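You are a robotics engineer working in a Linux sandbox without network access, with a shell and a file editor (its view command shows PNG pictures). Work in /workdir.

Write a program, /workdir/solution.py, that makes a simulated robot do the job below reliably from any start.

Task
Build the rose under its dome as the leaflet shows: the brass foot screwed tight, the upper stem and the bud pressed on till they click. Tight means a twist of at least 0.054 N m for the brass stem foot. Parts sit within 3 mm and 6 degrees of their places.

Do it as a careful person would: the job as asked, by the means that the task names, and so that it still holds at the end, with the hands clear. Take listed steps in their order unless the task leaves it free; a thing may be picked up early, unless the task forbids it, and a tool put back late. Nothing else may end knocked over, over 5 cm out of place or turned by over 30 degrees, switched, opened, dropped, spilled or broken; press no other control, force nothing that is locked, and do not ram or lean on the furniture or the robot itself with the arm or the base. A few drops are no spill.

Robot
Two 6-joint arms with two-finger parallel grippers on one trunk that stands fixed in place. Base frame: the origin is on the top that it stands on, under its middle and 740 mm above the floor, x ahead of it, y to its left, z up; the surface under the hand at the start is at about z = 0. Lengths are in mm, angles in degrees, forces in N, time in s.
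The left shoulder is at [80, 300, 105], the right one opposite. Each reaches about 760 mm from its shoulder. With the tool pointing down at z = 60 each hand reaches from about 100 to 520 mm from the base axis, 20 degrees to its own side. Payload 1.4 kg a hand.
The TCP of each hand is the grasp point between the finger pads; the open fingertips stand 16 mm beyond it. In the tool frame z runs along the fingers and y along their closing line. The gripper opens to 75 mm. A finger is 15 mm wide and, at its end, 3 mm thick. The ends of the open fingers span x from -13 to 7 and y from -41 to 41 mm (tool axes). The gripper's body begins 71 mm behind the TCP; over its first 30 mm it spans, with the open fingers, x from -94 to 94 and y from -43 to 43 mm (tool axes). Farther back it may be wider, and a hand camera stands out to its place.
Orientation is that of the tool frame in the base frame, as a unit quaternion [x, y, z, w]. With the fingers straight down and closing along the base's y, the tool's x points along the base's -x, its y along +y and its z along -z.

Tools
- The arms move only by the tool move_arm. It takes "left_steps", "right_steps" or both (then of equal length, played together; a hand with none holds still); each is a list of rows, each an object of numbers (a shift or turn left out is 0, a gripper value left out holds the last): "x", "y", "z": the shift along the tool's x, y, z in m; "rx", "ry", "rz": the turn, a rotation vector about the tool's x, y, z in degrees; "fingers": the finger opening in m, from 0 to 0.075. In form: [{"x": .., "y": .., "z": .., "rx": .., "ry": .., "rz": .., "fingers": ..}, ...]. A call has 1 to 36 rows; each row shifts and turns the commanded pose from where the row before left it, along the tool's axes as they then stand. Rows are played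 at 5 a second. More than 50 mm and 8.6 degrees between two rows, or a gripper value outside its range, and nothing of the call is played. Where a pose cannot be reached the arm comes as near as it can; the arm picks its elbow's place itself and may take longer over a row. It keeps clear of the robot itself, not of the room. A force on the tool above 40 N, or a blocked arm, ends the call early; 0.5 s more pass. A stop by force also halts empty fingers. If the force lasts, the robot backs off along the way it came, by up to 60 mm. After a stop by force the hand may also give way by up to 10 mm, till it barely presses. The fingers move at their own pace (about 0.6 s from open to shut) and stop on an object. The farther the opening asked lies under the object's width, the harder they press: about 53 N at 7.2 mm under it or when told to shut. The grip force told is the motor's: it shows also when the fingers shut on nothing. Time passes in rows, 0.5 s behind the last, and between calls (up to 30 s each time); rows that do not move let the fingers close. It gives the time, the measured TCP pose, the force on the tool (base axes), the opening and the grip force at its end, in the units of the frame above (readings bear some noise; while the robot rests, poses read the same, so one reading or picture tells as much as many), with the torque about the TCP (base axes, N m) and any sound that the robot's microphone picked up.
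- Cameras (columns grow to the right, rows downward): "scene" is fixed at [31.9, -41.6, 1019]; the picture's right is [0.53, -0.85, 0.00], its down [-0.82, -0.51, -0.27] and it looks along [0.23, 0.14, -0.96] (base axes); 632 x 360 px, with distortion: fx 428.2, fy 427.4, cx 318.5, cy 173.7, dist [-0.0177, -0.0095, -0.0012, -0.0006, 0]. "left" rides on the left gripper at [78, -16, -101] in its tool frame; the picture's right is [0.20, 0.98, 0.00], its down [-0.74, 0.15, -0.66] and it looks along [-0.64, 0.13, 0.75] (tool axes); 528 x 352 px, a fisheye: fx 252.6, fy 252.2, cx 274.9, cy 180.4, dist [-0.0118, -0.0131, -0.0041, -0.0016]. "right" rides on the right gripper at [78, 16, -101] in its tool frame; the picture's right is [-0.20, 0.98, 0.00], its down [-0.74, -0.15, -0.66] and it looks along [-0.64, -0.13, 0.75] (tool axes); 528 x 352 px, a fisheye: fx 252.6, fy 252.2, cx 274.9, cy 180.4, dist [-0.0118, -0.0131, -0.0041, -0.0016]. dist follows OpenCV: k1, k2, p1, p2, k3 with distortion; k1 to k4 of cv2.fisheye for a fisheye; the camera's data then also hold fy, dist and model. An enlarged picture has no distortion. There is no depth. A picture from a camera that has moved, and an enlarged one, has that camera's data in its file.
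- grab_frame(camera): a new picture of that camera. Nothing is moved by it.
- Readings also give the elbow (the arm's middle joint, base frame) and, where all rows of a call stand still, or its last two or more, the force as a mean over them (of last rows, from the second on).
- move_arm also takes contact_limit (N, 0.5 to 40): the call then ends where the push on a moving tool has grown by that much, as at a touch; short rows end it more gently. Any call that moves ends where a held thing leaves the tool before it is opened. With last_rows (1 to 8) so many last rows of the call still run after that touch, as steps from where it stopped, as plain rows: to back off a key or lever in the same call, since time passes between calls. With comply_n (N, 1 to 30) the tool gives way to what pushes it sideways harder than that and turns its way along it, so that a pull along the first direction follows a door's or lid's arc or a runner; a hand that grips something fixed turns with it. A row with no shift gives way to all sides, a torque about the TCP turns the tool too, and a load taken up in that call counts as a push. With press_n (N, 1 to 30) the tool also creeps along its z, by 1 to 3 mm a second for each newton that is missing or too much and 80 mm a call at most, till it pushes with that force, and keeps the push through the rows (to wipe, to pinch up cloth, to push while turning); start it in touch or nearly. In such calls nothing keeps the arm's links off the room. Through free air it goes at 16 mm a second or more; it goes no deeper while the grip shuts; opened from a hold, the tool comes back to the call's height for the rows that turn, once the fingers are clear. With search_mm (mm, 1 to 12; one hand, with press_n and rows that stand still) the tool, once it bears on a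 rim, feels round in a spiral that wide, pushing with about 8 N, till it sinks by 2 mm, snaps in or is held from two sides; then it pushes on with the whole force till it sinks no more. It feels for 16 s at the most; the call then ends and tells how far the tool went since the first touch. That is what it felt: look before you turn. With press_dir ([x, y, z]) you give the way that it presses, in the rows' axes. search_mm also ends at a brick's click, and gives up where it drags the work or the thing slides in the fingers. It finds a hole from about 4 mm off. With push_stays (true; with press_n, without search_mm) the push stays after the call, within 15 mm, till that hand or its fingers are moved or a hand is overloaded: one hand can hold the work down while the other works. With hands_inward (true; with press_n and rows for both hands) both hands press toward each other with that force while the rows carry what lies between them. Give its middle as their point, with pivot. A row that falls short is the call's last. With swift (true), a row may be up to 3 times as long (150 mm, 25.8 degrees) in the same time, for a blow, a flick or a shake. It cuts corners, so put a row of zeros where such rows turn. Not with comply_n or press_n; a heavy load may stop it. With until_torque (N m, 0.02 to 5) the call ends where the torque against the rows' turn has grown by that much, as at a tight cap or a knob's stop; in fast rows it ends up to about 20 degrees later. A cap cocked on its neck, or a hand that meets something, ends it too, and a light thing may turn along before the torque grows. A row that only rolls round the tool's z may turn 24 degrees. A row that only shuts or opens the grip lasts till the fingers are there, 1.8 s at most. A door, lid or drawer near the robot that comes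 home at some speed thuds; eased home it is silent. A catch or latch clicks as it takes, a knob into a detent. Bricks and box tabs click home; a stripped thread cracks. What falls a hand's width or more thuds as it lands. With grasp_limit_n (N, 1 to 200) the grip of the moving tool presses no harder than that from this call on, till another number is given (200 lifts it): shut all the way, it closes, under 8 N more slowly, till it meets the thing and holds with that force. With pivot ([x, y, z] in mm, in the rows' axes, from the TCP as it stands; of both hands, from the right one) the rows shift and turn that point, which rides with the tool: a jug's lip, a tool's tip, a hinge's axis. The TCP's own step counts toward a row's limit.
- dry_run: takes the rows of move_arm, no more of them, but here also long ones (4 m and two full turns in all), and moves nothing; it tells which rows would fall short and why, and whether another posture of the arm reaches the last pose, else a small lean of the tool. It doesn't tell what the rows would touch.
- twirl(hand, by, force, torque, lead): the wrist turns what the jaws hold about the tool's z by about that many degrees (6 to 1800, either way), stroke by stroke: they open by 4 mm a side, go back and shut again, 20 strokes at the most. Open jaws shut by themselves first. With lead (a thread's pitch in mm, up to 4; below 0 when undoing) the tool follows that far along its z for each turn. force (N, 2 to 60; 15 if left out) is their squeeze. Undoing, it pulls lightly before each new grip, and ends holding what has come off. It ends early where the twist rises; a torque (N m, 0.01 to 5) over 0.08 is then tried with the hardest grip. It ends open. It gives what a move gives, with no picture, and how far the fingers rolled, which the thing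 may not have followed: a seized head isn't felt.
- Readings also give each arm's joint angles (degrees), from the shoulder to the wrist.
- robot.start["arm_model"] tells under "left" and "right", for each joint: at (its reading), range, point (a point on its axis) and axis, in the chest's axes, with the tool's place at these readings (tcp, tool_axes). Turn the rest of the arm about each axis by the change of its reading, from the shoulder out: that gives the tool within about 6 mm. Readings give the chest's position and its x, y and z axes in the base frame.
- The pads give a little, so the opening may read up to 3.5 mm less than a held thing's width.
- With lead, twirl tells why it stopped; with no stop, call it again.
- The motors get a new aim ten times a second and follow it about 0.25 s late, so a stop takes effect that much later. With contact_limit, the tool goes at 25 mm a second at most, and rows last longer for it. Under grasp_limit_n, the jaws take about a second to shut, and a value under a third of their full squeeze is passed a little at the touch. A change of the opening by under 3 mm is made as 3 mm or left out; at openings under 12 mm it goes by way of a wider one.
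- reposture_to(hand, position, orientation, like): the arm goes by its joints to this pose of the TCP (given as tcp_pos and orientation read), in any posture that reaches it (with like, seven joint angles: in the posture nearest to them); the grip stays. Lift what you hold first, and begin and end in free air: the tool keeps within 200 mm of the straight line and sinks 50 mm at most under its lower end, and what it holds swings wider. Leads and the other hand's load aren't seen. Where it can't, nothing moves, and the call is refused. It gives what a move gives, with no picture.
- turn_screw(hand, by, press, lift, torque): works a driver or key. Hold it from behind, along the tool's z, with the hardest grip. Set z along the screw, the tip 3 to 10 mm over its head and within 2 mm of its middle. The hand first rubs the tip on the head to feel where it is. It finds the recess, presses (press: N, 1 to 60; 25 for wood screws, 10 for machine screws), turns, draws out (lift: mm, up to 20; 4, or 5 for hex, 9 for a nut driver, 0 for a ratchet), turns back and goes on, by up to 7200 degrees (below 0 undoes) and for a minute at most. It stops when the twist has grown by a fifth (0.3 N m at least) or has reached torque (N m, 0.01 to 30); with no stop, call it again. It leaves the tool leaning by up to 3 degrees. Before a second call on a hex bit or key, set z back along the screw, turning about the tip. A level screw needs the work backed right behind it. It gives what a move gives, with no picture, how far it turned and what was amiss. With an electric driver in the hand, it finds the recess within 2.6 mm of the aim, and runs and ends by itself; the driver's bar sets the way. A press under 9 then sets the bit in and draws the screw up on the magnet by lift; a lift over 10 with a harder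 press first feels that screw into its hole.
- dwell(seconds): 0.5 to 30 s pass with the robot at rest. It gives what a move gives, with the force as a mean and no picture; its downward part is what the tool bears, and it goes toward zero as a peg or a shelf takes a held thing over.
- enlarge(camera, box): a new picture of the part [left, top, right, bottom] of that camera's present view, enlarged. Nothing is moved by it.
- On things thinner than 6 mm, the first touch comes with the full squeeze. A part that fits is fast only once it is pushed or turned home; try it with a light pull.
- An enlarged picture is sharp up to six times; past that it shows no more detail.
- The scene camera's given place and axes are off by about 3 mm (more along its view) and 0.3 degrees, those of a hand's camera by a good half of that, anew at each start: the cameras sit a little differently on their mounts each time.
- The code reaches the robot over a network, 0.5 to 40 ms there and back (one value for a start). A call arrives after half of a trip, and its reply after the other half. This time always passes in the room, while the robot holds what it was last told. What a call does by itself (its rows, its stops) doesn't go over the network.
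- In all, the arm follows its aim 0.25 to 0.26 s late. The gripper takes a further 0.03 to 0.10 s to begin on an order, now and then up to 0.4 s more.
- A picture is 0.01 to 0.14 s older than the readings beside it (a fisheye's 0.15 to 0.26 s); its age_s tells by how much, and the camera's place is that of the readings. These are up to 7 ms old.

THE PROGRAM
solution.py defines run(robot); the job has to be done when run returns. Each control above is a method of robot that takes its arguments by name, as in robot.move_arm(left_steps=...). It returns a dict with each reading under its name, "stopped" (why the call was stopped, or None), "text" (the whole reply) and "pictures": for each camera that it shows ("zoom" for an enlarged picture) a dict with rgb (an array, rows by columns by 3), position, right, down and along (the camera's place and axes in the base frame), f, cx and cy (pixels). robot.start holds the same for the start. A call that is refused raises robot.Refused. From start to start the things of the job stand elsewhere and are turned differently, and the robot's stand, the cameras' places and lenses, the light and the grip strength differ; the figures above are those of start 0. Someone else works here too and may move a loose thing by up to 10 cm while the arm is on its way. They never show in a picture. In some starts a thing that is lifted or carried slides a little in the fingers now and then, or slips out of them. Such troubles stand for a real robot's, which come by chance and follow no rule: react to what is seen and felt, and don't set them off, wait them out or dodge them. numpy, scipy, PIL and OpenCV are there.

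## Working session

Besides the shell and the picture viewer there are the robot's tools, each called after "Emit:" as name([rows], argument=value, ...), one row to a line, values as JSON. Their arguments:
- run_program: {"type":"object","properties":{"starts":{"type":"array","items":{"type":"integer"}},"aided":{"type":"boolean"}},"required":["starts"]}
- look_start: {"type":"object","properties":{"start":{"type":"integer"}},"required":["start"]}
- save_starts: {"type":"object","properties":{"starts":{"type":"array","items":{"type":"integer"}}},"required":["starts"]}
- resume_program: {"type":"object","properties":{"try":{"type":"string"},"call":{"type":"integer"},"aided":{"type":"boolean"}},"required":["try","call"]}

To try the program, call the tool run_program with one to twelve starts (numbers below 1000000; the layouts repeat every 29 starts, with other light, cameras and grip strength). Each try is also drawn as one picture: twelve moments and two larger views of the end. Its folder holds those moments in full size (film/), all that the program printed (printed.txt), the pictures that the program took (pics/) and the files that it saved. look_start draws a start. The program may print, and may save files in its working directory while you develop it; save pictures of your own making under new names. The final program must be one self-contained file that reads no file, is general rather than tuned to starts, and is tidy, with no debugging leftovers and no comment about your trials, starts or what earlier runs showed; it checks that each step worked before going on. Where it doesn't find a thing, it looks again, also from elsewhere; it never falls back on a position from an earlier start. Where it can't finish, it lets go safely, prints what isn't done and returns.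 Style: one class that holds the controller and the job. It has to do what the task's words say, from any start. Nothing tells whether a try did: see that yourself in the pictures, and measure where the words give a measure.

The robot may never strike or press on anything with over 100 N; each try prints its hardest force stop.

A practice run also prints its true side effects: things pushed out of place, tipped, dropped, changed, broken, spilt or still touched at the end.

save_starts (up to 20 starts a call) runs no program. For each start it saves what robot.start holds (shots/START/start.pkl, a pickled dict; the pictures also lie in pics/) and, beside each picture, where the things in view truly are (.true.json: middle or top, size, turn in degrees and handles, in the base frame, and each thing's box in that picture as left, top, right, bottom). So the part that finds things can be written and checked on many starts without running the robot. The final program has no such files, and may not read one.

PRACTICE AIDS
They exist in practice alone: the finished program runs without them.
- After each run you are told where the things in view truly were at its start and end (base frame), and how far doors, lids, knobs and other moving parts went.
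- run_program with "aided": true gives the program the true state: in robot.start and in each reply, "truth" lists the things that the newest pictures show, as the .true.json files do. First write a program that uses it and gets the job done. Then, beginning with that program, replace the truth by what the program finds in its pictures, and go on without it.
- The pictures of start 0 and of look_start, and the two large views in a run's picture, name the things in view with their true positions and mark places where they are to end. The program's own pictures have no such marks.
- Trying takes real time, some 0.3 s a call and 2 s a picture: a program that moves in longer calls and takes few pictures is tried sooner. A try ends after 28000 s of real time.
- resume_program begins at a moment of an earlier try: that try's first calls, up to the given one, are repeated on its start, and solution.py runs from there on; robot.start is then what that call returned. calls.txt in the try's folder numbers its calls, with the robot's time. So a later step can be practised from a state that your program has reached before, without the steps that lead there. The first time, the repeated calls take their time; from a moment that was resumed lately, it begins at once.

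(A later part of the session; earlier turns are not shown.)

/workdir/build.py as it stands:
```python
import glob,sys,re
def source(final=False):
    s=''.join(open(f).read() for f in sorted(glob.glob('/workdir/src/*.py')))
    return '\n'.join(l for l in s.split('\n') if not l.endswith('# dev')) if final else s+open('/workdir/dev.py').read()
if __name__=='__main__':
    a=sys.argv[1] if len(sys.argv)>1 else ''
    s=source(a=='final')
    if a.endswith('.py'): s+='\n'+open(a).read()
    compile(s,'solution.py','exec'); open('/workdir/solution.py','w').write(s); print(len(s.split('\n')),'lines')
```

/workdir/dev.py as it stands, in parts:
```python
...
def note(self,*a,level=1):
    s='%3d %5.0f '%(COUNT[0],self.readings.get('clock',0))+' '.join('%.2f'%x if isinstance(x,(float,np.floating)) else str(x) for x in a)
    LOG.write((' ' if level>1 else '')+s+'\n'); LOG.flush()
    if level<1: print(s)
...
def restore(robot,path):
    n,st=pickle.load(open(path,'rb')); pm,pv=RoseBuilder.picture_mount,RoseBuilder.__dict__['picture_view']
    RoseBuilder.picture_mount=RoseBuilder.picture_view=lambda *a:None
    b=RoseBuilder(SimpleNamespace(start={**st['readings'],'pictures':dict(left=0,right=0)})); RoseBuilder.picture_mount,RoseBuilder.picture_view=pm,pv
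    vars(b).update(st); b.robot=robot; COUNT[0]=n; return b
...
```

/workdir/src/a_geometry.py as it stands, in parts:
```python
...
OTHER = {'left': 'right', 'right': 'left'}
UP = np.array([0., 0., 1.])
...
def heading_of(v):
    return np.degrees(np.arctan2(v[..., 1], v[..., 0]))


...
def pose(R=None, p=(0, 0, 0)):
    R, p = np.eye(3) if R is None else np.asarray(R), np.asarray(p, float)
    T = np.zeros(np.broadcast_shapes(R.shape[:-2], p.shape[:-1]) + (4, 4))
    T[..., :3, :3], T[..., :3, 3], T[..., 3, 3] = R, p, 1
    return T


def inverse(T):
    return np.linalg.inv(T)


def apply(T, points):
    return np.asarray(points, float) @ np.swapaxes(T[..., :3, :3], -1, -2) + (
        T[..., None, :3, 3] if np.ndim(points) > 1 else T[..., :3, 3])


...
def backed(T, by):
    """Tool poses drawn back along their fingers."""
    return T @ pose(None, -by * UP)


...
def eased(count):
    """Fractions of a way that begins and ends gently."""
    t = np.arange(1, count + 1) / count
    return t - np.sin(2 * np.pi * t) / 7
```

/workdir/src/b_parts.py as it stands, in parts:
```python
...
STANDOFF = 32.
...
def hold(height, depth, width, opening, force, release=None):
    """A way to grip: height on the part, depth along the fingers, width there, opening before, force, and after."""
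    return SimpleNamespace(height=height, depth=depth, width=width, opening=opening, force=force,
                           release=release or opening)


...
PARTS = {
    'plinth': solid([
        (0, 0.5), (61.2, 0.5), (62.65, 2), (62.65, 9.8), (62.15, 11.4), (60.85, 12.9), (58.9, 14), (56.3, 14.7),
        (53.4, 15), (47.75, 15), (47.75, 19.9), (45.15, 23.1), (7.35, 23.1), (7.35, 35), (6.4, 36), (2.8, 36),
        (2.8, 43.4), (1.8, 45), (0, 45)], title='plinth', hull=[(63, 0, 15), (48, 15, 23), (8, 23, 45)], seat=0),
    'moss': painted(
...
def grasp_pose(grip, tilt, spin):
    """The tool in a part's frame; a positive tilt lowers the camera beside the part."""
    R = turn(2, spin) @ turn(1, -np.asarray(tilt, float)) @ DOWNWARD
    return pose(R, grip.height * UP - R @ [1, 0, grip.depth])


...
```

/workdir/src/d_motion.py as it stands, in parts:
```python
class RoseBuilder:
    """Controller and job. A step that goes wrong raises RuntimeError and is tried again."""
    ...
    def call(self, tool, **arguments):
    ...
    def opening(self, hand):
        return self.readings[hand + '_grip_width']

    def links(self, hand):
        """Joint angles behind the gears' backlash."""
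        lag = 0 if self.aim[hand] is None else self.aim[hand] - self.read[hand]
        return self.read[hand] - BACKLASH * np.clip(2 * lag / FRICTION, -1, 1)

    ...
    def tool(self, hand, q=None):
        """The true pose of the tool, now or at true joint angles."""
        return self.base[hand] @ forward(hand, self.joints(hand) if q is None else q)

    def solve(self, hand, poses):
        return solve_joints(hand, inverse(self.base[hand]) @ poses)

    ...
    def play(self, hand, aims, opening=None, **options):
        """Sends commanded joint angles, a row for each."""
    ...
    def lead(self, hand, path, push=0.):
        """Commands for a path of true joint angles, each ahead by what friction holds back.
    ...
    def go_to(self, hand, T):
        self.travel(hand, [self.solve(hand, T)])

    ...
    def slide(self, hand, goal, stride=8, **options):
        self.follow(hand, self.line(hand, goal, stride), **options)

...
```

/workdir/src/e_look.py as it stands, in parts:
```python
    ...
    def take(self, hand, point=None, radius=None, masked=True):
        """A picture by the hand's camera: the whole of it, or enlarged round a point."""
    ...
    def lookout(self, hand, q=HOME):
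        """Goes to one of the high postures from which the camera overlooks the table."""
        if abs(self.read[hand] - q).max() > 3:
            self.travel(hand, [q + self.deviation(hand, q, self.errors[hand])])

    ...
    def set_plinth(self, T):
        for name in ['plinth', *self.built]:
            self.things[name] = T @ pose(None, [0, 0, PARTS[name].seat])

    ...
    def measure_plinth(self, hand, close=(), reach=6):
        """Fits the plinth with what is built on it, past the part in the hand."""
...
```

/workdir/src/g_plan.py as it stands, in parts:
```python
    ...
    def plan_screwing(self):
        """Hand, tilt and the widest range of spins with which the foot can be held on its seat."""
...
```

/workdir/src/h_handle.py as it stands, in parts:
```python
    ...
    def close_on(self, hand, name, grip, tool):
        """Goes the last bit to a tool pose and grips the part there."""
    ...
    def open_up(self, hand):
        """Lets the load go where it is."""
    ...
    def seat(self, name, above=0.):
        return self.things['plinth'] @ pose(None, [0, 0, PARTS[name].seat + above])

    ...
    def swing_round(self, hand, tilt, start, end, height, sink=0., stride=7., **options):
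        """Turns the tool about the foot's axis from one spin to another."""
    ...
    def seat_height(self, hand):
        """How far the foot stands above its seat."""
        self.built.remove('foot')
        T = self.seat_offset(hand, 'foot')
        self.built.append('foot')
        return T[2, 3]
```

```bash
cd /workdir/runs/040_start38; sed -n 205,372p dev.log | grep -v -E "watch|twist" | cut -c1-220; ls | grep -v -E "^v|^cp" ; cat printed.txt | tail -40 | cut -c1-400
```

```text
327   708 load foot right q 0.78 like 0.75 shown 0.65 [310.71  49.7   69.67] tilt 0.19 shift [-0.05 -0.05  0.04] turn 0.09
328   708 base 0.69 0.91 [-0.73 -0.35  0.66]
328   708 offset foot [ 0.85  0.59 24.79] 0.19
332   715 load foot right q 0.77 like 0.72 shown 0.65 [309.83  49.07  58.96] tilt 0.41 shift [0.   0.01 0.01] turn 0.03
333   715 base 0.70 0.84 [ 0.42 -0.88  0.4 ]
333   715 offset foot [-0.34  0.66 13.7 ] 0.41
342   735 load foot right q 0.76 like 0.71 shown 0.65 [310.09  48.24  60.77] tilt 0.57 shift [ 0.   -0.01 -0.04] turn 0.08
343   735 base 0.70 0.85 [-0.11 -0.24 -0.09]
343   735 offset foot [ 0.09 -0.05 15.63] 0.57
344   738   down 0 [ 0.86  1.62 13.18] ft [-0.8, -0.3, 0.3]
345   740   down 0 [ 1.25 -0.75 11.45] ft [-1.7, -2.7, 0.5]
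346   743   down 0 [-0.49  0.18  9.91] ft [-2.9, -3.8, -1.1]
347   746   down 0 [-0.8   0.47  7.64] ft [-0.4, -1.0, -0.4]
348   748   down 0 [2.28 0.36 4.11] ft [-1.9, 0.0, 1.7]
348   748 lowered foot 4.11
353   757 base 0.66 0.98 [ 0.21  0.18 -0.29]
354   757 measure foot right q 0.73 like 0.60 shown 1.00 [310.52  48.68  48.87] tilt 0.81 shift [0.29 0.28 0.04] turn 0.68
354   757 seated foot [0.29 0.28 4.04] 0.68
354   757 checkpoint screw 354
354   757 screwing left 0 250.00 430.00
370   793 base 0.49 0.91 [ 0.83 -0.5   0.29]
371   793 measure foot left q 0.55 like 0.80 shown 1.00 [311.28  48.92  47.48] tilt 0.15 shift [0.04 0.7  2.4 ] turn 0.30
371   793 stroke 0 height 2.40 tight False
376   804 gripped foot left 18.20 miss [-0.05 -0.38 -0.28]
383   824 base 0.46 0.85 [-0.68  0.57 -0.41]
384   824 measure foot left q 0.58 like 0.75 shown 1.00 [310.38  47.95  48.  ] tilt 0.52 shift [-0.02 -0.62  2.91] turn 0.38
384   824 stroke 1 height 3.40 tight False
388   836 base 0.47 0.87 [ 1.07 -0.31  0.23]
390   841 gripped foot left 18.00 miss [-0.44 -0.21 -0.25]
397   862 base 0.46 0.85 [-1.25 -0.07 -0.41]
398   862 measure foot left q 0.58 like 0.77 shown 1.00 [310.23  47.77  47.09] tilt 0.20 shift [-0.01 -0.43  2.3 ] turn 0.21
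398   862 stroke 2 height 2.77 tight False
402   873 base 0.47 0.87 [ 0.78 -0.39  0.76]
404   878 gripped foot left 17.80 miss [-0.34 -0.69 -0.3 ]
411   899 base 0.46 0.85 [-1.05  0.63 -0.88]
412   899 measure foot left q 0.59 like 0.75 shown 1.00 [310.06  48.16  46.6 ] tilt 0.33 shift [ 0.02 -0.4   1.46] turn 0.30
412   899 stroke 3 height 2.39 tight False
416   911 base 0.48 0.87 [ 0.76 -0.02  0.91]
418   916 gripped foot left 17.00 miss [ 0.5   0.18 -0.42]
425   936 base 0.44 0.86 [-0.84  0.59 -1.13]
426   936 measure foot left q 0.60 like 0.76 shown 1.00 [309.99  48.7   45.9 ] tilt 0.36 shift [ 0.03 -0.45  0.73] turn 0.27
426   936 stroke 4 height 1.90 tight False
430   948 base 0.53 0.88 [ 1.02 -0.02  1.42]
432   953 gripped foot left 17.00 miss [0.04 0.13 0.41]
439   974 base 0.45 0.86 [-1.44 -0.23 -0.94]
440   974 measure foot left q 0.59 like 0.75 shown 1.00 [309.52  48.31  45.8 ] tilt 0.44 shift [ 0.01 -0.52  0.38] turn 0.41
440   974 stroke 5 height 1.37 tight False
444   985 base 0.53 0.87 [1.75 0.64 0.59]
446   990 gripped foot left 17.00 miss [-0.25  0.37  0.73]
453  1011 base 0.46 0.86 [-1.65 -0.2  -0.62]
454  1011 measure foot left q 0.60 like 0.75 shown 1.00 [309.58  48.66  45.2 ] tilt 0.35 shift [-0.04 -0.55  0.15] turn 0.34
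454  1011 stroke 6 height 0.82 tight False
458  1022 base 0.54 0.87 [1.35 0.29 0.61]
461  1029 gripped foot left 17.00 miss [0.43 0.32 0.05]
468  1050 base 0.44 0.85 [-1.46 -0.15 -0.65]
469  1050 measure foot left q 0.60 like 0.75 shown 1.00 [309.5   48.72  44.49] tilt 0.25 shift [-0.05 -0.55 -0.5 ] turn 0.29
469  1050 stroke 7 height 0.18 tight False
473  1062 base 0.54 0.87 [1.34 0.25 0.47]
478  1074 gripped foot left 17.00 miss [-0.02  0.7  -0.02]
485  1094 base 0.46 0.85 [-0.78  0.47 -0.57]
486  1094 measure foot left q 0.60 like 0.75 shown 1.00 [310.12  49.66  44.02] tilt 0.58 shift [-0.07 -0.46 -0.72] turn 0.52
486  1094 stroke 8 height -0.10 tight False
490  1106 base 0.54 0.87 [ 0.7  -0.7   0.62]
492  1111 gripped foot left 17.00 miss [-0.15 -0.13 -0.23]
499  1132 base 0.45 0.85 [-0.76  0.6  -0.28]
500  1132 measure foot left q 0.60 like 0.77 shown 1.00 [310.1   49.72  44.33] tilt 0.46 shift [-0.01 -0.33 -0.36] turn 0.50
500  1132 stroke 9 height -0.05 tight False
504  1143 base 0.54 0.87 [ 0.96 -0.14  0.29]
506  1148 gripped foot left 18.20 miss [-0.12  0.4  -0.45]
513  1169 base 0.44 0.84 [-1.24 -0.23 -0.39]
514  1169 measure foot left q 0.62 like 0.76 shown 1.00 [309.84  49.36  44.14] tilt 0.49 shift [-0.02 -0.4  -0.49] turn 0.53
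514  1169 stroke 10 height -0.06 tight False
518  1181 base 0.53 0.87 [1.22 0.03 0.82]
523  1192 gripped foot left 18.20 miss [-0.47 -0.51  0.2 ]
527  1211 STOP left stopped in row 11 (left hand): the held thing left the tool; the commanded pose is now the measured one [ 49.42  24.15  88.83  65.89  84.6  -50.22] aim [ 49.57  22.25  90.82  66.46  85.34 -58.35]
528  1212 TROUBLE the left arm was stopped: stopped in row 11 (left hand): the held thing left the tool; the commanded pose is now the measured one
531  1220 screwing left 0 250.00 430.00
544  1246 base 0.48 0.89 [ 1.01  4.75 -0.09]
545  1246 measure foot left q 0.57 like 0.83 shown 1.00 [312.33  55.68  43.55] tilt 0.17 shift [ 0.04  0.91 -1.43] turn 0.19
545  1246 stroke 0 height -1.29 tight False
551  1260 gripped foot left 18.20 miss [-0.08 -0.37 -0.31]
558  1279 base 0.41 0.85 [-1.59  0.74 -0.35]
559  1279 measure foot left q 0.55 like 0.75 shown 1.00 [310.87  55.14  44.72] tilt 0.85 shift [ 0.13 -0.29 -0.13] turn 0.82
559  1279 stroke 1 height 0.26 tight True
560  1283 checkpoint leaf 560
565  1293 lift leaf left tilt 6 score 15.63 direct True
calls.txt
dev.log
film
film.png
pics
printed.txt
solution.py
440   974 stroke 5 height 1.37 tight False
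446   990 gripped foot left 17.00 miss [-0.25  0.37  0.73]
454  1011 stroke 6 height 0.82 tight False
461  1029 gripped foot left 17.00 miss [0.43 0.32 0.05]
469  1050 stroke 7 height 0.18 tight False
478  1074 gripped foot left 17.00 miss [-0.02  0.7  -0.02]
486  1094 stroke 8 height -0.10 tight False
492  1111 gripped foot left 17.00 miss [-0.15 -0.13 -0.23]
500  1132 stroke 9 height -0.05 tight False
506  1148 gripped foot left 18.20 miss [-0.12  0.4  -0.45]
514  1169 stroke 10 height -0.06 tight False
523  1192 gripped foot left 18.20 miss [-0.47 -0.51  0.2 ]
527  1211 STOP left stopped in row 11 (left hand): the held thing left the tool; the commanded pose is now the measured one [ 49.42  24.15  88.83  65.89  84.6  -50.22] aim [ 49.57  22.25  90.82  66.46  85.34 -58.35]
528  1212 TROUBLE the left arm was stopped: stopped in row 11 (left hand): the held thing left the tool; the commanded pose is now the measured one
531  1220 screwing left 0 250.00 430.00
545  1246 stroke 0 height -1.29 tight False
551  1260 gripped foot left 18.20 miss [-0.08 -0.37 -0.31]
559  1279 stroke 1 height 0.26 tight True
565  1293 lift leaf left tilt 6 score 15.63 direct True
578  1322 gripped leaf left 13.20 miss [-0.01 -0.1   1.03]
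614  1386 lowered leaf 3.38
620  1394 seated leaf [-0.12 -0.47  0.51] 0.45
628  1411 lift stem right tilt -85 score 20.75 direct True
651  1457 gripped stem right 12.50 miss [ 0.51 -0.33 -0.06]
671  1501 TROUBLE the upper stem is not where it was
697  1567 gripped stem left 16.10 miss [-0.64  0.2  -0.17]
728  1632 lift stem left tilt 12 score 24.49 direct True
740  1655 gripped stem left 15.60 miss [-0.21 -0.36 -0.58]
761  1692 lowered stem 1.10
781  1728 lift cup left tilt 18 score 29.04 direct True
796  1759 gripped cup left 58.10 miss [-0.47 -0.61 -0.12]
818  1801 lowered cup 0.12
824  1810 seated cup [ 0.65 -0.78 -1.51] 1.28
830  1820 lift bud left tilt 18 score 20.47 direct True
848  1860 gripped bud left 36.50 miss [-1.21  0.43 -0.3 ]
875  1914 lowered bud 0.27
891  1943 lift dome left tilt 53 score 28.81 direct True
905  1972 gripped dome left 22.80 miss [-0.79 -0.55 -0.8 ]
952  2058 lowered dome 0.16
958  2067 seated dome [-0.92 -0.32  0.54] 0.35
```

```bash
cd /workdir; cat > x12.py <<'EOF'
def run(robot):
    b=restore(robot,'/workdir/runs/040_start38/cp_screw.pk'); self=b
    def tt(hand):
        self.take(OTHER[hand],apply(self.things['plinth'],[0,0,30]),80)
        f,p=self.truth['foot'],self.truth['plinth']
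        return 'foot z %.2f yaw %s rel %.1f | plinth %s yaw %s'%(f['foot_top_z'][0],f['yaw'],(f['yaw']-p['yaw'])%360,p['centre'][:2],p['yaw'])
    hand, tilt, low, high = self.plan_screwing()
    grip = hold(**{**vars(PARTS['foot'].grip), 'force': 12})
    grasp, spin = grasp_pose(grip, tilt, high), None
    self.lookout(OTHER[hand]); self.grip(hand, grip.opening)
    self.go_to(hand, backed(self.seat('foot') @ grasp, STANDOFF))
    fine=0
    for stroke in range(12):
        height = self.seat_height(hand)
        self.note('stroke',stroke,'h',height,tt(hand),level=0)
        if stroke==0: self.note(self.truth['foot'],level=0)
        if fine==3: break
        if spin is None: self.slide(hand, backed(self.seat('foot', height) @ grasp, 5), 4)
        else:
            self.swing_round(hand, tilt, spin, high, height); self.measure_plinth(hand)
        self.things['foot'] = self.seat('foot', height)
        self.close_on(hand, 'foot', grip, self.seat('foot', height) @ grasp)
        self.note('  closed',tt(hand))
        spin=high; piece=90
        if self.truth['foot']['foot_top_z'][0]<45.6: fine+=1; piece=12
        try:
            while spin>low+5:
                self.swing_round(hand, tilt, spin, spin - piece, height, piece / 360, 4, learn=False, push=3)
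                spin-=piece; height-=piece/360
                self.note('  twist', spin, self.readings[hand + '_moment'], 'lag', (self.aim[hand] - self.links(hand) - self.biased[hand])[5],'w',self.opening(hand),self.readings[hand+'_gripper_force'],tt(hand))
        except RuntimeError as e: self.note('TROUBLE',e,level=0)
        if self.held[hand]: self.open_up(hand)
        self.set_plinth(self.things['plinth'])
EOF
python build.py x12.py
```

```text
2137 lines
```

Emit:
resume_program(try="040_start38", call=354, aided=true)

```text
start 38: the program crashed; ended at 1229 s after 237 calls; force stops 0; side effects: dm foot is still touched; picture: runs/041_start38/film.png
truly, at the start (base frame, mm): round plinth middle [310.0, 50.0, 32.0], turned -90.0 degrees; moss ring middle [269.0, 157.0, 15.0], turned -178.0 degrees; leaf trio middle [240.0, 292.0, 16.0], turned -165.0 degrees; petal cup middle [416.0, 207.0, 23.0], turned 75.0 degrees; clear dome middle [412.0, -85.0, 100.0], turned -90.0 degrees; brass stem foot middle [292.0, -71.0, 16.0], turned 132.0 degrees; inner bud middle [334.0, 282.0, 29.0], turned -89.0 degrees; rose dome board middle [340.0, 50.0, 9.0], turned -90.0 degrees; rose dome leaflet middle [607.0, 55.0, 133.0], turned -91.0 degrees; kraft stock box middle [688.0, 404.0, 23.0], turned -88.0 degrees; kraft stock box middle [688.0, 496.0, 23.0], turned -94.0 degrees; kraft stock box middle [688.0, 588.0, 23.0], turned -87.0 degrees
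truly, at the end (base frame, mm): round plinth middle [268.0, 65.0, 32.0], turned -106.0 degrees; moss ring middle [269.0, 65.0, 38.0], turned 158.0 degrees; leaf trio middle [240.0, 292.0, 16.0], turned -165.0 degrees; petal cup middle [416.0, 207.0, 23.0], turned 75.0 degrees; clear dome middle [412.0, -85.0, 100.0], turned -90.0 degrees; brass stem foot middle [268.0, 65.0, 73.0], turned -35.0 degrees; upper stem middle [234.0, -138.0, 17.0], turned -164.0 degrees; inner bud middle [334.0, 282.0, 29.0], turned -89.0 degrees; rose dome board middle [340.0, 50.0, 9.0], turned -90.0 degrees; rose dome leaflet middle [607.0, 55.0, 133.0], turned -91.0 degrees
eft 18.20 miss [-0.04 -0.11 -0.03]
386   820 stroke 1 h 3.32 foot z 49.00 yaw 165.0 rel 255.0 | plinth [310.0, 50.0] yaw -90.0
391   836 gripped foot left 18.00 miss [-0.78 -0.24  0.24]
402   854 stroke 2 h 2.78 foot z 48.00 yaw -11.0 rel 79.0 | plinth [310.0, 50.0] yaw -90.0
409   875 gripped foot left 18.00 miss [-0.13 -0.05 -0.56]
420   893 stroke 3 h 2.36 foot z 48.00 yaw 180.0 rel 270.0 | plinth [310.0, 50.0] yaw -90.0
424   906 gripped foot left 17.00 miss [-0.08 -0.75 -0.46]
435   924 stroke 4 h 1.84 foot z 47.00 yaw 2.0 rel 92.0 | plinth [310.0, 50.0] yaw -90.0
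440   941 gripped foot left 17.00 miss [0.15 0.22 0.04]
451   959 stroke 5 h 1.38 foot z 47.00 yaw -179.0 rel 271.0 | plinth [310.0, 50.0] yaw -90.0
459   982 gripped foot left 17.00 miss [-0.34  0.1  -0.76]
470  1000 stroke 6 h 0.90 foot z 46.00 yaw 2.0 rel 92.0 | plinth [309.0, 50.0] yaw -90.0
478  1023 gripped foot left 17.00 miss [ 0.04 -0.1  -0.14]
489  1041 stroke 7 h 0.35 foot z 46.00 yaw -178.0 rel 272.0 | plinth [309.0, 50.0] yaw -90.0
494  1057 gripped foot left 17.00 miss [-0.04 -0.07  0.16]
505  1075 stroke 8 h -0.07 foot z 45.00 yaw 3.0 rel 94.0 | plinth [309.0, 50.0] yaw -91.0
510  1091 gripped foot left 17.00 miss [-0.16 -0.34 -0.12]
547  1146 stroke 9 h -0.03 foot z 45.00 yaw -26.0 rel 72.0 | plinth [311.0, 51.0] yaw -98.0
555  1169 gripped foot left 18.00 miss [-0.29 -0.48 -0.91]
577  1206 STOP left stopped in row 10 (left hand): the held thing left the tool; the commanded pose is now the measured one [ 45.29  28.7   82.2   67.9   85.21 -14.09] aim [ 45.21  27.66  82.97  68.55  85.81 -14.75]
578  1206 TROUBLE the left arm was stopped: stopped in row 10 (left hand): the held thing left the tool; the commanded pose is now the measured one
582  1207 stroke 10 h -0.71 foot z 45.00 yaw -33.0 rel 72.0 | plinth [307.0, 55.0] yaw -105.0
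590  1227 gripped foot left 0.00 miss [6.09 0.6  0.71]
Traceback (most recent call last):
  File "solution.py", line 2125, in run
    self.close_on(hand, 'foot', grip, self.seat('foot', height) @ grasp)
    ~~~~~~~~~~~~~^^^^^^^^^^^^^^^^^^^^^^^^^^^^^^^^^^^^^^^^^^^^^^^^^^^^^^^
  File "solution.py", line 1697, in close_on
    raise RuntimeError('the fingers missed the %s' % PARTS[name].title)
RuntimeError: the fingers missed the brass foot
```

```bash
cd /workdir/runs/041_start38; grep -E "twist|stroke|closed|STOP|TROUBLE|TEXT|gripped" dev.log | cut -c1-230 | tail -62; tail -12 dev.log | cut -c1-200; tail -12 calls.txt | cut -c1-200
```

```text
412   882   twist 340.00 [-0.07, -0.03, 0.08] lag -0.78 w 18.00 13.90 foot z 48.00 yaw -100.0 rel 350.0 | plinth [310.0, 50.0] yaw -90.0
414   889   twist 250.00 [0.01, -0.03, 0.06] lag -0.57 w 17.30 10.30 foot z 48.00 yaw -179.0 rel 271.0 | plinth [310.0, 50.0] yaw -90.0
420   893 stroke 3 h 2.36 foot z 48.00 yaw 180.0 rel 270.0 | plinth [310.0, 50.0] yaw -90.0
424   906 gripped foot left 17.00 miss [-0.08 -0.75 -0.46]
425   906   closed foot z 48.00 yaw -178.0 rel 272.0 | plinth [310.0, 50.0] yaw -90.0
427   914   twist 340.00 [-0.03, -0.07, 0.05] lag -0.59 w 17.00 13.40 foot z 47.00 yaw 92.0 rel 182.0 | plinth [310.0, 50.0] yaw -90.0
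429   921   twist 250.00 [0.08, 0.02, 0.08] lag -0.77 w 17.00 12.70 foot z 47.00 yaw 2.0 rel 92.0 | plinth [310.0, 50.0] yaw -90.0
435   924 stroke 4 h 1.84 foot z 47.00 yaw 2.0 rel 92.0 | plinth [310.0, 50.0] yaw -90.0
440   941 gripped foot left 17.00 miss [0.15 0.22 0.04]
441   941   closed foot z 47.00 yaw 2.0 rel 92.0 | plinth [310.0, 50.0] yaw -90.0
443   948   twist 340.00 [0.16, 0.03, 0.06] lag -0.89 w 17.00 14.60 foot z 47.00 yaw -88.0 rel 2.0 | plinth [310.0, 50.0] yaw -90.0
445   955   twist 250.00 [0.13, 0.11, 0.05] lag -0.41 w 17.00 13.20 foot z 47.00 yaw -179.0 rel 271.0 | plinth [310.0, 50.0] yaw -90.0
451   959 stroke 5 h 1.38 foot z 47.00 yaw -179.0 rel 271.0 | plinth [310.0, 50.0] yaw -90.0
459   982 gripped foot left 17.00 miss [-0.34  0.1  -0.76]
460   982   closed foot z 47.00 yaw -178.0 rel 272.0 | plinth [310.0, 50.0] yaw -90.0
462   989   twist 340.00 [0.09, 0.02, 0.11] lag -0.69 w 17.00 14.10 foot z 46.00 yaw 92.0 rel 182.0 | plinth [309.0, 50.0] yaw -90.0
464   996   twist 250.00 [0.09, -0.02, 0.04] lag -0.91 w 17.00 13.80 foot z 46.00 yaw 2.0 rel 92.0 | plinth [309.0, 50.0] yaw -90.0
470  1000 stroke 6 h 0.90 foot z 46.00 yaw 2.0 rel 92.0 | plinth [309.0, 50.0] yaw -90.0
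478  1023 gripped foot left 17.00 miss [ 0.04 -0.1  -0.14]
479  1023   closed foot z 46.00 yaw 2.0 rel 92.0 | plinth [309.0, 50.0] yaw -90.0
481  1030   twist 340.00 [0.0, 0.02, 0.09] lag -0.66 w 17.00 14.00 foot z 46.00 yaw -88.0 rel 2.0 | plinth [309.0, 50.0] yaw -90.0
483  1037   twist 250.00 [0.11, 0.12, 0.06] lag -0.71 w 17.00 13.50 foot z 46.00 yaw -178.0 rel 272.0 | plinth [309.0, 50.0] yaw -90.0
489  1041 stroke 7 h 0.35 foot z 46.00 yaw -178.0 rel 272.0 | plinth [309.0, 50.0] yaw -90.0
494  1057 gripped foot left 17.00 miss [-0.04 -0.07  0.16]
495  1057   closed foot z 46.00 yaw -178.0 rel 272.0 | plinth [309.0, 50.0] yaw -90.0
497  1064   twist 340.00 [0.0, -0.03, 0.06] lag -0.64 w 17.00 14.00 foot z 45.00 yaw 92.0 rel 182.0 | plinth [309.0, 50.0] yaw -90.0
499  1072   twist 250.00 [0.03, 0.03, 0.09] lag -0.76 w 17.00 14.20 foot z 45.00 yaw 3.0 rel 93.0 | plinth [309.0, 50.0] yaw -90.0
505  1075 stroke 8 h -0.07 foot z 45.00 yaw 3.0 rel 94.0 | plinth [309.0, 50.0] yaw -91.0
510  1091 gripped foot left 17.00 miss [-0.16 -0.34 -0.12]
511  1091   closed foot z 45.00 yaw 3.0 rel 94.0 | plinth [309.0, 50.0] yaw -91.0
513  1095   twist 418.00 [0.06, 0.01, 0.1] lag -1.30 w 17.00 13.70 foot z 45.00 yaw -9.0 rel 82.0 | plinth [309.0, 51.0] yaw -91.0
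515  1098   twist 406.00 [0.06, 0.0, 0.18] lag -1.37 w 17.00 13.70 foot z 45.00 yaw -20.0 rel 71.0 | plinth [309.0, 51.0] yaw -91.0
517  1102   twist 394.00 [-0.01, 0.09, 0.17] lag -1.23 w 18.00 11.60 foot z 45.00 yaw -22.0 rel 72.0 | plinth [309.0, 52.0] yaw -94.0
519  1105   twist 382.00 [-0.07, -0.01, 0.11] lag -0.77 w 18.20 13.90 foot z 45.00 yaw -22.0 rel 72.0 | plinth [309.0, 52.0] yaw -94.0
521  1108   twist 370.00 [-0.09, -0.02, 0.03] lag -0.42 w 17.80 11.80 foot z 45.00 yaw -22.0 rel 72.0 | plinth [309.0, 52.0] yaw -94.0
523  1112   twist 358.00 [0.04, -0.02, 0.13] lag -1.23 w 17.30 8.80 foot z 45.00 yaw -23.0 rel 71.0 | plinth [309.0, 52.0] yaw -94.0
525  1115   twist 346.00 [0.01, 0.05, 0.12] lag -1.23 w 18.00 12.60 foot z 45.00 yaw -23.0 rel 71.0 | plinth [309.0, 52.0] yaw -94.0
527  1118   twist 334.00 [-0.09, -0.05, 0.14] lag -0.85 w 18.20 13.80 foot z 45.00 yaw -23.0 rel 71.0 | plinth [309.0, 52.0] yaw -94.0
529  1122   twist 322.00 [-0.05, -0.06, 0.03] lag -0.39 w 17.50 10.90 foot z 45.00 yaw -23.0 rel 72.0 | plinth [309.0, 52.0] yaw -95.0
531  1125   twist 310.00 [0.08, 0.05, 0.12] lag -1.10 w 17.30 9.40 foot z 45.00 yaw -23.0 rel 72.0 | plinth [309.0, 52.0] yaw -95.0
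533  1128   twist 298.00 [-0.03, -0.05, 0.14] lag -1.16 w 18.00 13.00 foot z 45.00 yaw -25.0 rel 71.0 | plinth [309.0, 51.0] yaw -96.0
535  1132   twist 286.00 [0.1, -0.05, 0.14] lag -0.93 w 18.20 13.90 foot z 45.00 yaw -25.0 rel 71.0 | plinth [309.0, 51.0] yaw -96.0
537  1135   twist 274.00 [-0.02, -0.01, 0.06] lag -0.79 w 17.50 10.00 foot z 45.00 yaw -25.0 rel 71.0 | plinth [309.0, 51.0] yaw -96.0
539  1139   twist 262.00 [0.09, 0.03, 0.19] lag -1.52 w 17.50 9.90 foot z 45.00 yaw -25.0 rel 71.0 | plinth [310.0, 51.0] yaw -96.0
541  1142   twist 250.00 [0.06, 0.05, 0.17] lag -1.32 w 18.00 13.60 foot z 45.00 yaw -26.0 rel 72.0 | plinth [311.0, 51.0] yaw -98.0
547  1146 stroke 9 h -0.03 foot z 45.00 yaw -26.0 rel 72.0 | plinth [311.0, 51.0] yaw -98.0
555  1169 gripped foot left 18.00 miss [-0.29 -0.48 -0.91]
556  1169   closed foot z 45.00 yaw -26.0 rel 72.0 | plinth [310.0, 51.0] yaw -98.0
558  1172   twist 418.00 [-0.12, -0.06, 0.08] lag -0.82 w 18.00 14.30 foot z 45.00 yaw -26.0 rel 72.0 | plinth [310.0, 51.0] yaw -98.0
560  1175   twist 406.00 [0.03, -0.04, 0.03] lag -0.67 w 17.30 10.60 foot z 45.00 yaw -26.0 rel 72.0 | plinth [310.0, 51.0] yaw -98.0
562  1179   twist 394.00 [-0.06, -0.04, 0.16] lag -1.14 w 17.50 11.00 foot z 45.00 yaw -27.0 rel 71.0 | plinth [310.0, 51.0] yaw -98.0
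564  1182   twist 382.00 [-0.09, -0.03, 0.16] lag -1.11 w 18.00 14.60 foot z 45.00 yaw -28.0 rel 71.0 | plinth [309.0, 51.0] yaw -99.0
566  1186   twist 370.00 [-0.03, -0.06, 0.1] lag -1.06 w 18.00 13.90 foot z 45.00 yaw -28.0 rel 71.0 | plinth [309.0, 51.0] yaw -99.0
568  1189   twist 358.00 [-0.05, -0.02, 0.08] lag -0.81 w 17.30 9.70 foot z 45.00 yaw -28.0 rel 71.0 | plinth [309.0, 51.0] yaw -99.0
570  1192   twist 346.00 [-0.02, -0.05, 0.13] lag -1.24 w 17.50 11.00 foot z 45.00 yaw -30.0 rel 71.0 | plinth [309.0, 52.0] yaw -101.0
572  1196   twist 334.00 [0.03, -0.05, 0.16] lag -1.16 w 18.00 13.50 foot z 45.00 yaw -33.0 rel 72.0 | plinth [308.0, 53.0] yaw -105.0
574  1199   twist 322.00 [-0.04, -0.04, 0.03] lag -0.64 w 17.30 10.40 foot z 45.00 yaw -33.0 rel 72.0 | plinth [308.0, 53.0] yaw -105.0
576  1202   twist 310.00 [0.05, 0.01, 0.1] lag -1.06 w 16.80 7.90 foot z 45.00 yaw -34.0 rel 71.0 | plinth [308.0, 53.0] yaw -105.0
577  1206 STOP left stopped in row 10 (left hand): the held thing left the tool; the commanded pose is now the measured one [ 45.29  28.7   82.2   67.9   85.21 -14.09] aim [ 45.21  27.66  82.97  68.55  85.81 -14.75]
578  1206 TROUBLE the left arm was stopped: stopped in row 10 (left hand): the held thing left the tool; the commanded pose is now the measured one
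582  1207 stroke 10 h -0.71 foot z 45.00 yaw -33.0 rel 72.0 | plinth [307.0, 55.0] yaw -105.0
590  1227 gripped foot left 0.00 miss [6.09 0.6  0.71]
568  1189   twist 358.00 [-0.05, -0.02, 0.08] lag -0.81 w 17.30 9.70 foot z 45.00 yaw -28.0 rel 71.0 | plinth [309.0, 51.0] yaw -99.0
570  1192   twist 346.00 [-0.02, -0.05, 0.13] lag -1.24 w 17.50 11.00 foot z 45.00 yaw -30.0 rel 71.0 | plinth [309.0, 52.0] yaw -101.0
572  1196   twist 334.00 [0.03, -0.05, 0.16] lag -1.16 w 18.00 13.50 foot z 45.00 yaw -33.0 rel 72.0 | plinth [308.0, 53.0] yaw -105.0
574  1199   twist 322.00 [-0.04, -0.04, 0.03] lag -0.64 w 17.30 10.40 foot z 45.00 yaw -33.0 rel 72.0 | plinth [308.0, 53.0] yaw -105.0
576  1202   twist 310.00 [0.05, 0.01, 0.1] lag -1.06 w 16.80 7.90 foot z 45.00 yaw -34.0 rel 71.0 | plinth [308.0, 53.0] yaw -105.0
577  1206 STOP left stopped in row 10 (left hand): the held thing left the tool; the commanded pose is now the measured one [ 45.29  28.7   82.2   67.9   85.21 -14.09] aim [ 45.21  27.66  82.97  68.55
578  1206 TROUBLE the left arm was stopped: stopped in row 10 (left hand): the held thing left the tool; the commanded pose is now the measured one
580  1207 base 0.49 0.91 [-4.86  3.8  -0.25]
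581  1207 measure foot left q 0.68 like 0.82 shown 0.44 [308.07  53.07  43.76] tilt 0.36 shift [ 0.37 -0.46 -1.04] turn 0.52
582  1207 stroke 10 h -0.71 foot z 45.00 yaw -33.0 rel 72.0 | plinth [307.0, 55.0] yaw -105.0
585  1216 base 0.54 0.85 [-10.18   3.33   0.6 ]
590  1227 gripped foot left 0.00 miss [6.09 0.6  0.71]
580 1207.4 s enlarge
581 1207.8 s enlarge
582 1208.0 s enlarge
583 1215.8 s move_arm
584 1216.5 s move_arm
585 1216.5 s enlarge
586 1219.2 s move_arm
587 1221.5 s move_arm
588 1223.8 s move_arm
589 1226.2 s move_arm
590 1227.3 s move_arm
591 1228.6 s move_arm
```

```bash
cd /workdir; cat > x12.py <<'EOF'
def run(robot):
    b=restore(robot,'/workdir/runs/040_start38/cp_screw.pk'); self=b
    def tt(hand):
        self.take(OTHER[hand],apply(self.things['plinth'],[0,0,30]),80)
        f,p=self.truth['foot'],self.truth['plinth']
        return 'foot z %.2f yaw %s rel %.1f | plinth %s yaw %s'%(f['foot_top_z'][0],f['yaw'],(f['yaw']-p['yaw'])%360,p['centre'][:2],p['yaw'])
    hand, tilt, low, high = self.plan_screwing()
    grip = hold(**{**vars(PARTS['foot'].grip), 'force': 25})
    grasp, spin = grasp_pose(grip, tilt, high), None
    self.lookout(OTHER[hand]); self.grip(hand, grip.opening)
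    self.go_to(hand, backed(self.seat('foot') @ grasp, STANDOFF))
    def now():
        y=(inverse(self.seat('foot'))@self.tool(hand))[:3,1]
        return low-90+(heading_of(y)-90-(low-90))%360
    def st(what):
        self.note('  '+what, now(), self.readings[hand + '_moment'], self.readings[hand + '_ft_force'], 'lag', (self.aim[hand] - self.links(hand) - self.biased[hand])[5],'w',self.opening(hand),self.readings[hand+'_gripper_force'],tt(hand))
    last=False
    for stroke in range(12):
        height = self.seat_height(hand)
        self.note('stroke',stroke,'h',height,tt(hand),level=0)
        if spin is None: self.slide(hand, backed(self.seat('foot', height) @ grasp, 5), 4)
        else:
            self.swing_round(hand, tilt, spin, high, height); self.measure_plinth(hand)
        self.things['foot'] = self.seat('foot', height)
        self.close_on(hand, 'foot', grip, self.seat('foot', height) @ grasp)
        spin=high
        if last:
            for push,force in ((3,25),(6,25),(10,30),(15,40),(22,60)):
                self.grip(hand,0,force)
                self.swing_round(hand, tilt, spin, spin-8, height, 0, 1, learn=False, push=push); spin-=8
                st('nip %d'%push)
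                self.call('dwell',seconds=1); st('dwell')
            self.open_up(hand); st('open'); return
        t = eased(4 + int(abs(low - high) / 6))
        path = self.solve(hand, self.seat('foot') @ pose(None, (height - .5 * t)[:, None] * UP) @ grasp_pose(grip, tilt, high + (low - high) * t))
        aims, _, self.biased[hand] = self.lead(hand, path, 5)
        try:
            self.play(hand, aims[:2]); self.play(hand, aims[2:-2], until_torque=0.06)
        except RuntimeError as e:
            last=self.truth['foot']['foot_top_z'][0]<45.6
        st('turned'); spin=now()
        self.open_up(hand)
        self.set_plinth(self.things['plinth'])
_c2=RoseBuilder.call
def call2(self,tool,**k):
    r=_c2(self,tool,**k)
    if r.get('stopped'): self.note('AT STOP',r['left_moment'],r['left_ft_force'])
    return r
RoseBuilder.call=call2
EOF
python build.py x12.py
```

```text
2153 lines
```

Emit:
resume_program(try="040_start38", call=354, aided=true)

```text
start 38: the program ran to its end; ended at 1162 s after 194 calls; force stops 0; side effects: none; picture: runs/042_start38/film.png
truly, at the start (base frame, mm): round plinth middle [310.0, 50.0, 32.0], turned -90.0 degrees; moss ring middle [269.0, 157.0, 15.0], turned -178.0 degrees; leaf trio middle [240.0, 292.0, 16.0], turned -165.0 degrees; petal cup middle [416.0, 207.0, 23.0], turned 75.0 degrees; clear dome middle [412.0, -85.0, 100.0], turned -90.0 degrees; brass stem foot middle [292.0, -71.0, 16.0], turned 132.0 degrees; inner bud middle [334.0, 282.0, 29.0], turned -89.0 degrees; rose dome board middle [340.0, 50.0, 9.0], turned -90.0 degrees; rose dome leaflet middle [607.0, 55.0, 133.0], turned -91.0 degrees; kraft stock box middle [688.0, 404.0, 23.0], turned -88.0 degrees; kraft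 stock box middle [688.0, 496.0, 23.0], turned -94.0 degrees; kraft stock box middle [688.0, 588.0, 23.0], turned -87.0 degrees
truly, at the end (base frame, mm): round plinth middle [312.0, 51.0, 32.0], turned -98.0 degrees; moss ring middle [312.0, 51.0, 38.0], turned 166.0 degrees; leaf trio middle [240.0, 292.0, 16.0], turned -165.0 degrees; petal cup middle [416.0, 207.0, 23.0], turned 75.0 degrees; clear dome middle [412.0, -85.0, 100.0], turned -90.0 degrees; brass stem foot middle [312.0, 51.0, 73.0], turned -26.0 degrees; upper stem middle [234.0, -138.0, 17.0], turned -164.0 degrees; inner bud middle [334.0, 282.0, 29.0], turned -89.0 degrees; rose dome board middle [340.0, 50.0, 9.0], turned -90.0 degrees; rose dome leaflet middle [607.0, 55.0, 133.0], turned -91.0 degrees
372   793 stroke 0 h 2.66 foot z 49.00 yaw -18.0 rel 72.0 | plinth [310.0, 50.0] yaw -90.0
378   808 gripped foot left 18.00 miss [ 0.32 -0.14 -0.51]
388   828 stroke 1 h 3.29 foot z 49.00 yaw 164.0 rel 254.0 | plinth [310.0, 50.0] yaw -90.0
394   846 gripped foot left 18.00 miss [-0.1   0.2   0.52]
404   864 stroke 2 h 2.91 foot z 48.00 yaw -16.0 rel 74.0 | plinth [310.0, 50.0] yaw -90.0
411   885 gripped foot left 18.00 miss [-0.1   0.33  0.34]
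421   902 stroke 3 h 2.47 foot z 48.00 yaw 166.0 rel 256.0 | plinth [310.0, 50.0] yaw -90.0
428   923 gripped foot left 17.80 miss [ 0.   -0.1   0.13]
438   939 stroke 4 h 1.78 foot z 47.00 yaw 1.0 rel 91.0 | plinth [310.0, 50.0] yaw -90.0
445   959 gripped foot left 16.80 miss [ 0.19  0.11 -0.28]
455   980 stroke 5 h 1.36 foot z 47.00 yaw -179.0 rel 271.0 | plinth [310.0, 50.0] yaw -90.0
460   996 gripped foot left 16.80 miss [-0.07  0.33 -0.12]
470  1014 stroke 6 h 0.82 foot z 46.00 yaw 2.0 rel 92.0 | plinth [309.0, 50.0] yaw -90.0
476  1032 gripped foot left 16.80 miss [0.06 0.5  0.28]
486  1050 stroke 7 h 0.29 foot z 46.00 yaw -178.0 rel 272.0 | plinth [309.0, 50.0] yaw -90.0
490  1064 gripped foot left 16.80 miss [-0.2   0.02 -0.58]
500  1087 stroke 8 h 0.01 foot z 45.00 yaw 2.0 rel 92.0 | plinth [309.0, 50.0] yaw -90.0
506  1105 gripped foot left 16.80 miss [-0.1   0.5  -0.01]
508  1111 STOP left stopped in row 12 (left hand): the torque grew by the amount asked; the commanded pose is now the measured one [35.75 21.19 92.51 67.23 85.72 78.8 ] aim [ 49.96  22.41  91.26  65.76  83.34 -58.53]
516  1115 stroke 9 h -0.78 foot z 45.00 yaw -25.0 rel 72.0 | plinth [312.0, 50.0] yaw -97.0
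520  1124 gripped foot left 18.00 miss [-0.48 -0.02 -0.28]
```

```bash
cd /workdir/runs/042*; grep -E "turned|nip|dwell|open|stroke|STOP|TROUBLE|TEXT|gripped" dev.log | cut -c1-250 | tail -70
```

```text
372   793 stroke 0 h 2.66 foot z 49.00 yaw -18.0 rel 72.0 | plinth [310.0, 50.0] yaw -90.0
378   808 gripped foot left 18.00 miss [ 0.32 -0.14 -0.51]
382   824   turned 250.19 [0.04, -0.04, 0.05] [4.5, -4.0, 4.3] lag -0.74 w 18.00 23.40 foot z 49.00 yaw 164.0 rel 254.0 | plinth [310.0, 50.0] yaw -90.0
388   828 stroke 1 h 3.29 foot z 49.00 yaw 164.0 rel 254.0 | plinth [310.0, 50.0] yaw -90.0
394   846 gripped foot left 18.00 miss [-0.1   0.2   0.52]
398   861   turned 250.15 [0.11, -0.12, 0.08] [4.4, -4.4, 4.2] lag -0.75 w 18.00 22.40 foot z 48.00 yaw -16.0 rel 74.0 | plinth [310.0, 50.0] yaw -90.0
404   864 stroke 2 h 2.91 foot z 48.00 yaw -16.0 rel 74.0 | plinth [310.0, 50.0] yaw -90.0
411   885 gripped foot left 18.00 miss [-0.1   0.33  0.34]
415   898   turned 250.52 [-0.07, -0.08, 0.08] [4.0, -2.6, 4.9] lag -1.20 w 18.00 23.10 foot z 48.00 yaw 166.0 rel 256.0 | plinth [310.0, 50.0] yaw -90.0
421   902 stroke 3 h 2.47 foot z 48.00 yaw 166.0 rel 256.0 | plinth [310.0, 50.0] yaw -90.0
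428   923 gripped foot left 17.80 miss [ 0.   -0.1   0.13]
432   935   turned 250.01 [0.11, 0.14, 0.04] [4.7, -6.0, 6.4] lag -1.04 w 16.80 24.70 foot z 47.00 yaw 1.0 rel 91.0 | plinth [310.0, 50.0] yaw -90.0
438   939 stroke 4 h 1.78 foot z 47.00 yaw 1.0 rel 91.0 | plinth [310.0, 50.0] yaw -90.0
445   959 gripped foot left 16.80 miss [ 0.19  0.11 -0.28]
449   977   turned 250.16 [0.08, 0.04, 0.04] [4.3, -4.4, 6.2] lag -0.94 w 16.80 23.50 foot z 47.00 yaw -179.0 rel 271.0 | plinth [310.0, 50.0] yaw -90.0
455   980 stroke 5 h 1.36 foot z 47.00 yaw -179.0 rel 271.0 | plinth [310.0, 50.0] yaw -90.0
460   996 gripped foot left 16.80 miss [-0.07  0.33 -0.12]
464  1011   turned 250.66 [0.0, -0.21, 0.06] [3.1, -3.8, 4.9] lag -1.35 w 16.80 23.80 foot z 46.00 yaw 2.0 rel 92.0 | plinth [309.0, 50.0] yaw -90.0
470  1014 stroke 6 h 0.82 foot z 46.00 yaw 2.0 rel 92.0 | plinth [309.0, 50.0] yaw -90.0
476  1032 gripped foot left 16.80 miss [0.06 0.5  0.28]
480  1046   turned 250.16 [0.01, -0.17, 0.08] [2.4, -3.6, 4.5] lag -0.84 w 16.80 22.80 foot z 46.00 yaw -178.0 rel 272.0 | plinth [309.0, 50.0] yaw -90.0
486  1050 stroke 7 h 0.29 foot z 46.00 yaw -178.0 rel 272.0 | plinth [309.0, 50.0] yaw -90.0
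490  1064 gripped foot left 16.80 miss [-0.2   0.02 -0.58]
494  1083   turned 250.46 [0.14, -0.01, 0.1] [4.6, -3.6, 5.9] lag -1.11 w 16.80 24.00 foot z 45.00 yaw 2.0 rel 92.0 | plinth [309.0, 50.0] yaw -90.0
500  1087 stroke 8 h 0.01 foot z 45.00 yaw 2.0 rel 92.0 | plinth [309.0, 50.0] yaw -90.0
506  1105 gripped foot left 16.80 miss [-0.1   0.5  -0.01]
508  1111 AT STOP [-0.12, -0.1, -0.12] [2.8, -0.2, 2.1]
508  1111 STOP left stopped in row 12 (left hand): the torque grew by the amount asked; the commanded pose is now the measured one [35.75 21.19 92.51 67.23 85.72 78.8 ] aim [ 49.96  22.41  91.26  65.76  83.34 -58.53]
510  1111   turned 400.26 [-0.12, -0.09, 0.03] [0.9, 0.5, 0.0] lag 0.02 w 17.00 24.50 foot z 45.00 yaw -25.0 rel 71.0 | plinth [312.0, 50.0] yaw -96.0
516  1115 stroke 9 h -0.78 foot z 45.00 yaw -25.0 rel 72.0 | plinth [312.0, 50.0] yaw -97.0
520  1124 gripped foot left 18.00 miss [-0.48 -0.02 -0.28]
523  1129   nip 3 422.72 [-0.07, -0.04, 0.1] [-3.8, 1.1, 0.8] lag -1.12 w 18.00 24.00 foot z 45.00 yaw -25.0 rel 72.0 | plinth [312.0, 50.0] yaw -97.0
525  1131   dwell 422.69 [-0.07, -0.09, 0.12] [-3.5, 1.7, -0.4] lag -1.09 w 18.00 23.70 foot z 45.00 yaw -25.0 rel 72.0 | plinth [312.0, 50.0] yaw -97.0
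528  1136   nip 6 414.08 [0.04, -0.05, 0.08] [-2.7, 2.1, 2.6] lag -0.52 w 17.80 22.50 foot z 45.00 yaw -25.0 rel 72.0 | plinth [312.0, 50.0] yaw -97.0
530  1138   dwell 413.93 [0.0, -0.04, -0.01] [-3.7, 1.0, 2.0] lag -0.38 w 17.80 22.30 foot z 45.00 yaw -25.0 rel 72.0 | plinth [312.0, 50.0] yaw -97.0
533  1143   nip 10 406.26 [-0.01, -0.1, 0.01] [-3.1, 1.8, 6.0] lag -0.63 w 17.00 27.60 foot z 45.00 yaw -25.0 rel 72.0 | plinth [312.0, 50.0] yaw -97.0
535  1145   dwell 406.16 [-0.05, -0.06, 0.03] [-3.3, 2.8, 6.0] lag -0.53 w 17.00 28.00 foot z 45.00 yaw -25.0 rel 72.0 | plinth [312.0, 50.0] yaw -97.0
538  1150   nip 15 400.07 [-0.12, -0.16, 0.35] [-1.8, 1.7, 11.2] lag -2.32 w 16.80 46.00 foot z 45.00 yaw -26.0 rel 71.0 | plinth [312.0, 51.0] yaw -97.0
540  1152   dwell 399.96 [-0.06, -0.19, 0.36] [-2.5, 1.2, 10.2] lag -2.21 w 16.80 45.90 foot z 45.00 yaw -26.0 rel 71.0 | plinth [312.0, 51.0] yaw -97.0
543  1157   nip 22 392.34 [-0.16, -0.18, 0.39] [-2.5, 1.8, 17.8] lag -2.52 w 17.30 48.90 foot z 45.00 yaw -26.0 rel 72.0 | plinth [312.0, 51.0] yaw -98.0
545  1159   dwell 392.09 [-0.19, -0.18, 0.31] [-1.6, 2.1, 16.9] lag -2.28 w 17.30 49.50 foot z 45.00 yaw -26.0 rel 72.0 | plinth [312.0, 51.0] yaw -98.0
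548  1162   open 392.28 [0.02, 0.1, 0.03] [2.2, -1.0, 1.0] lag -0.33 w 32.40 0.00 foot z 45.00 yaw -26.0 rel 72.0 | plinth [312.0, 51.0] yaw -98.0
```

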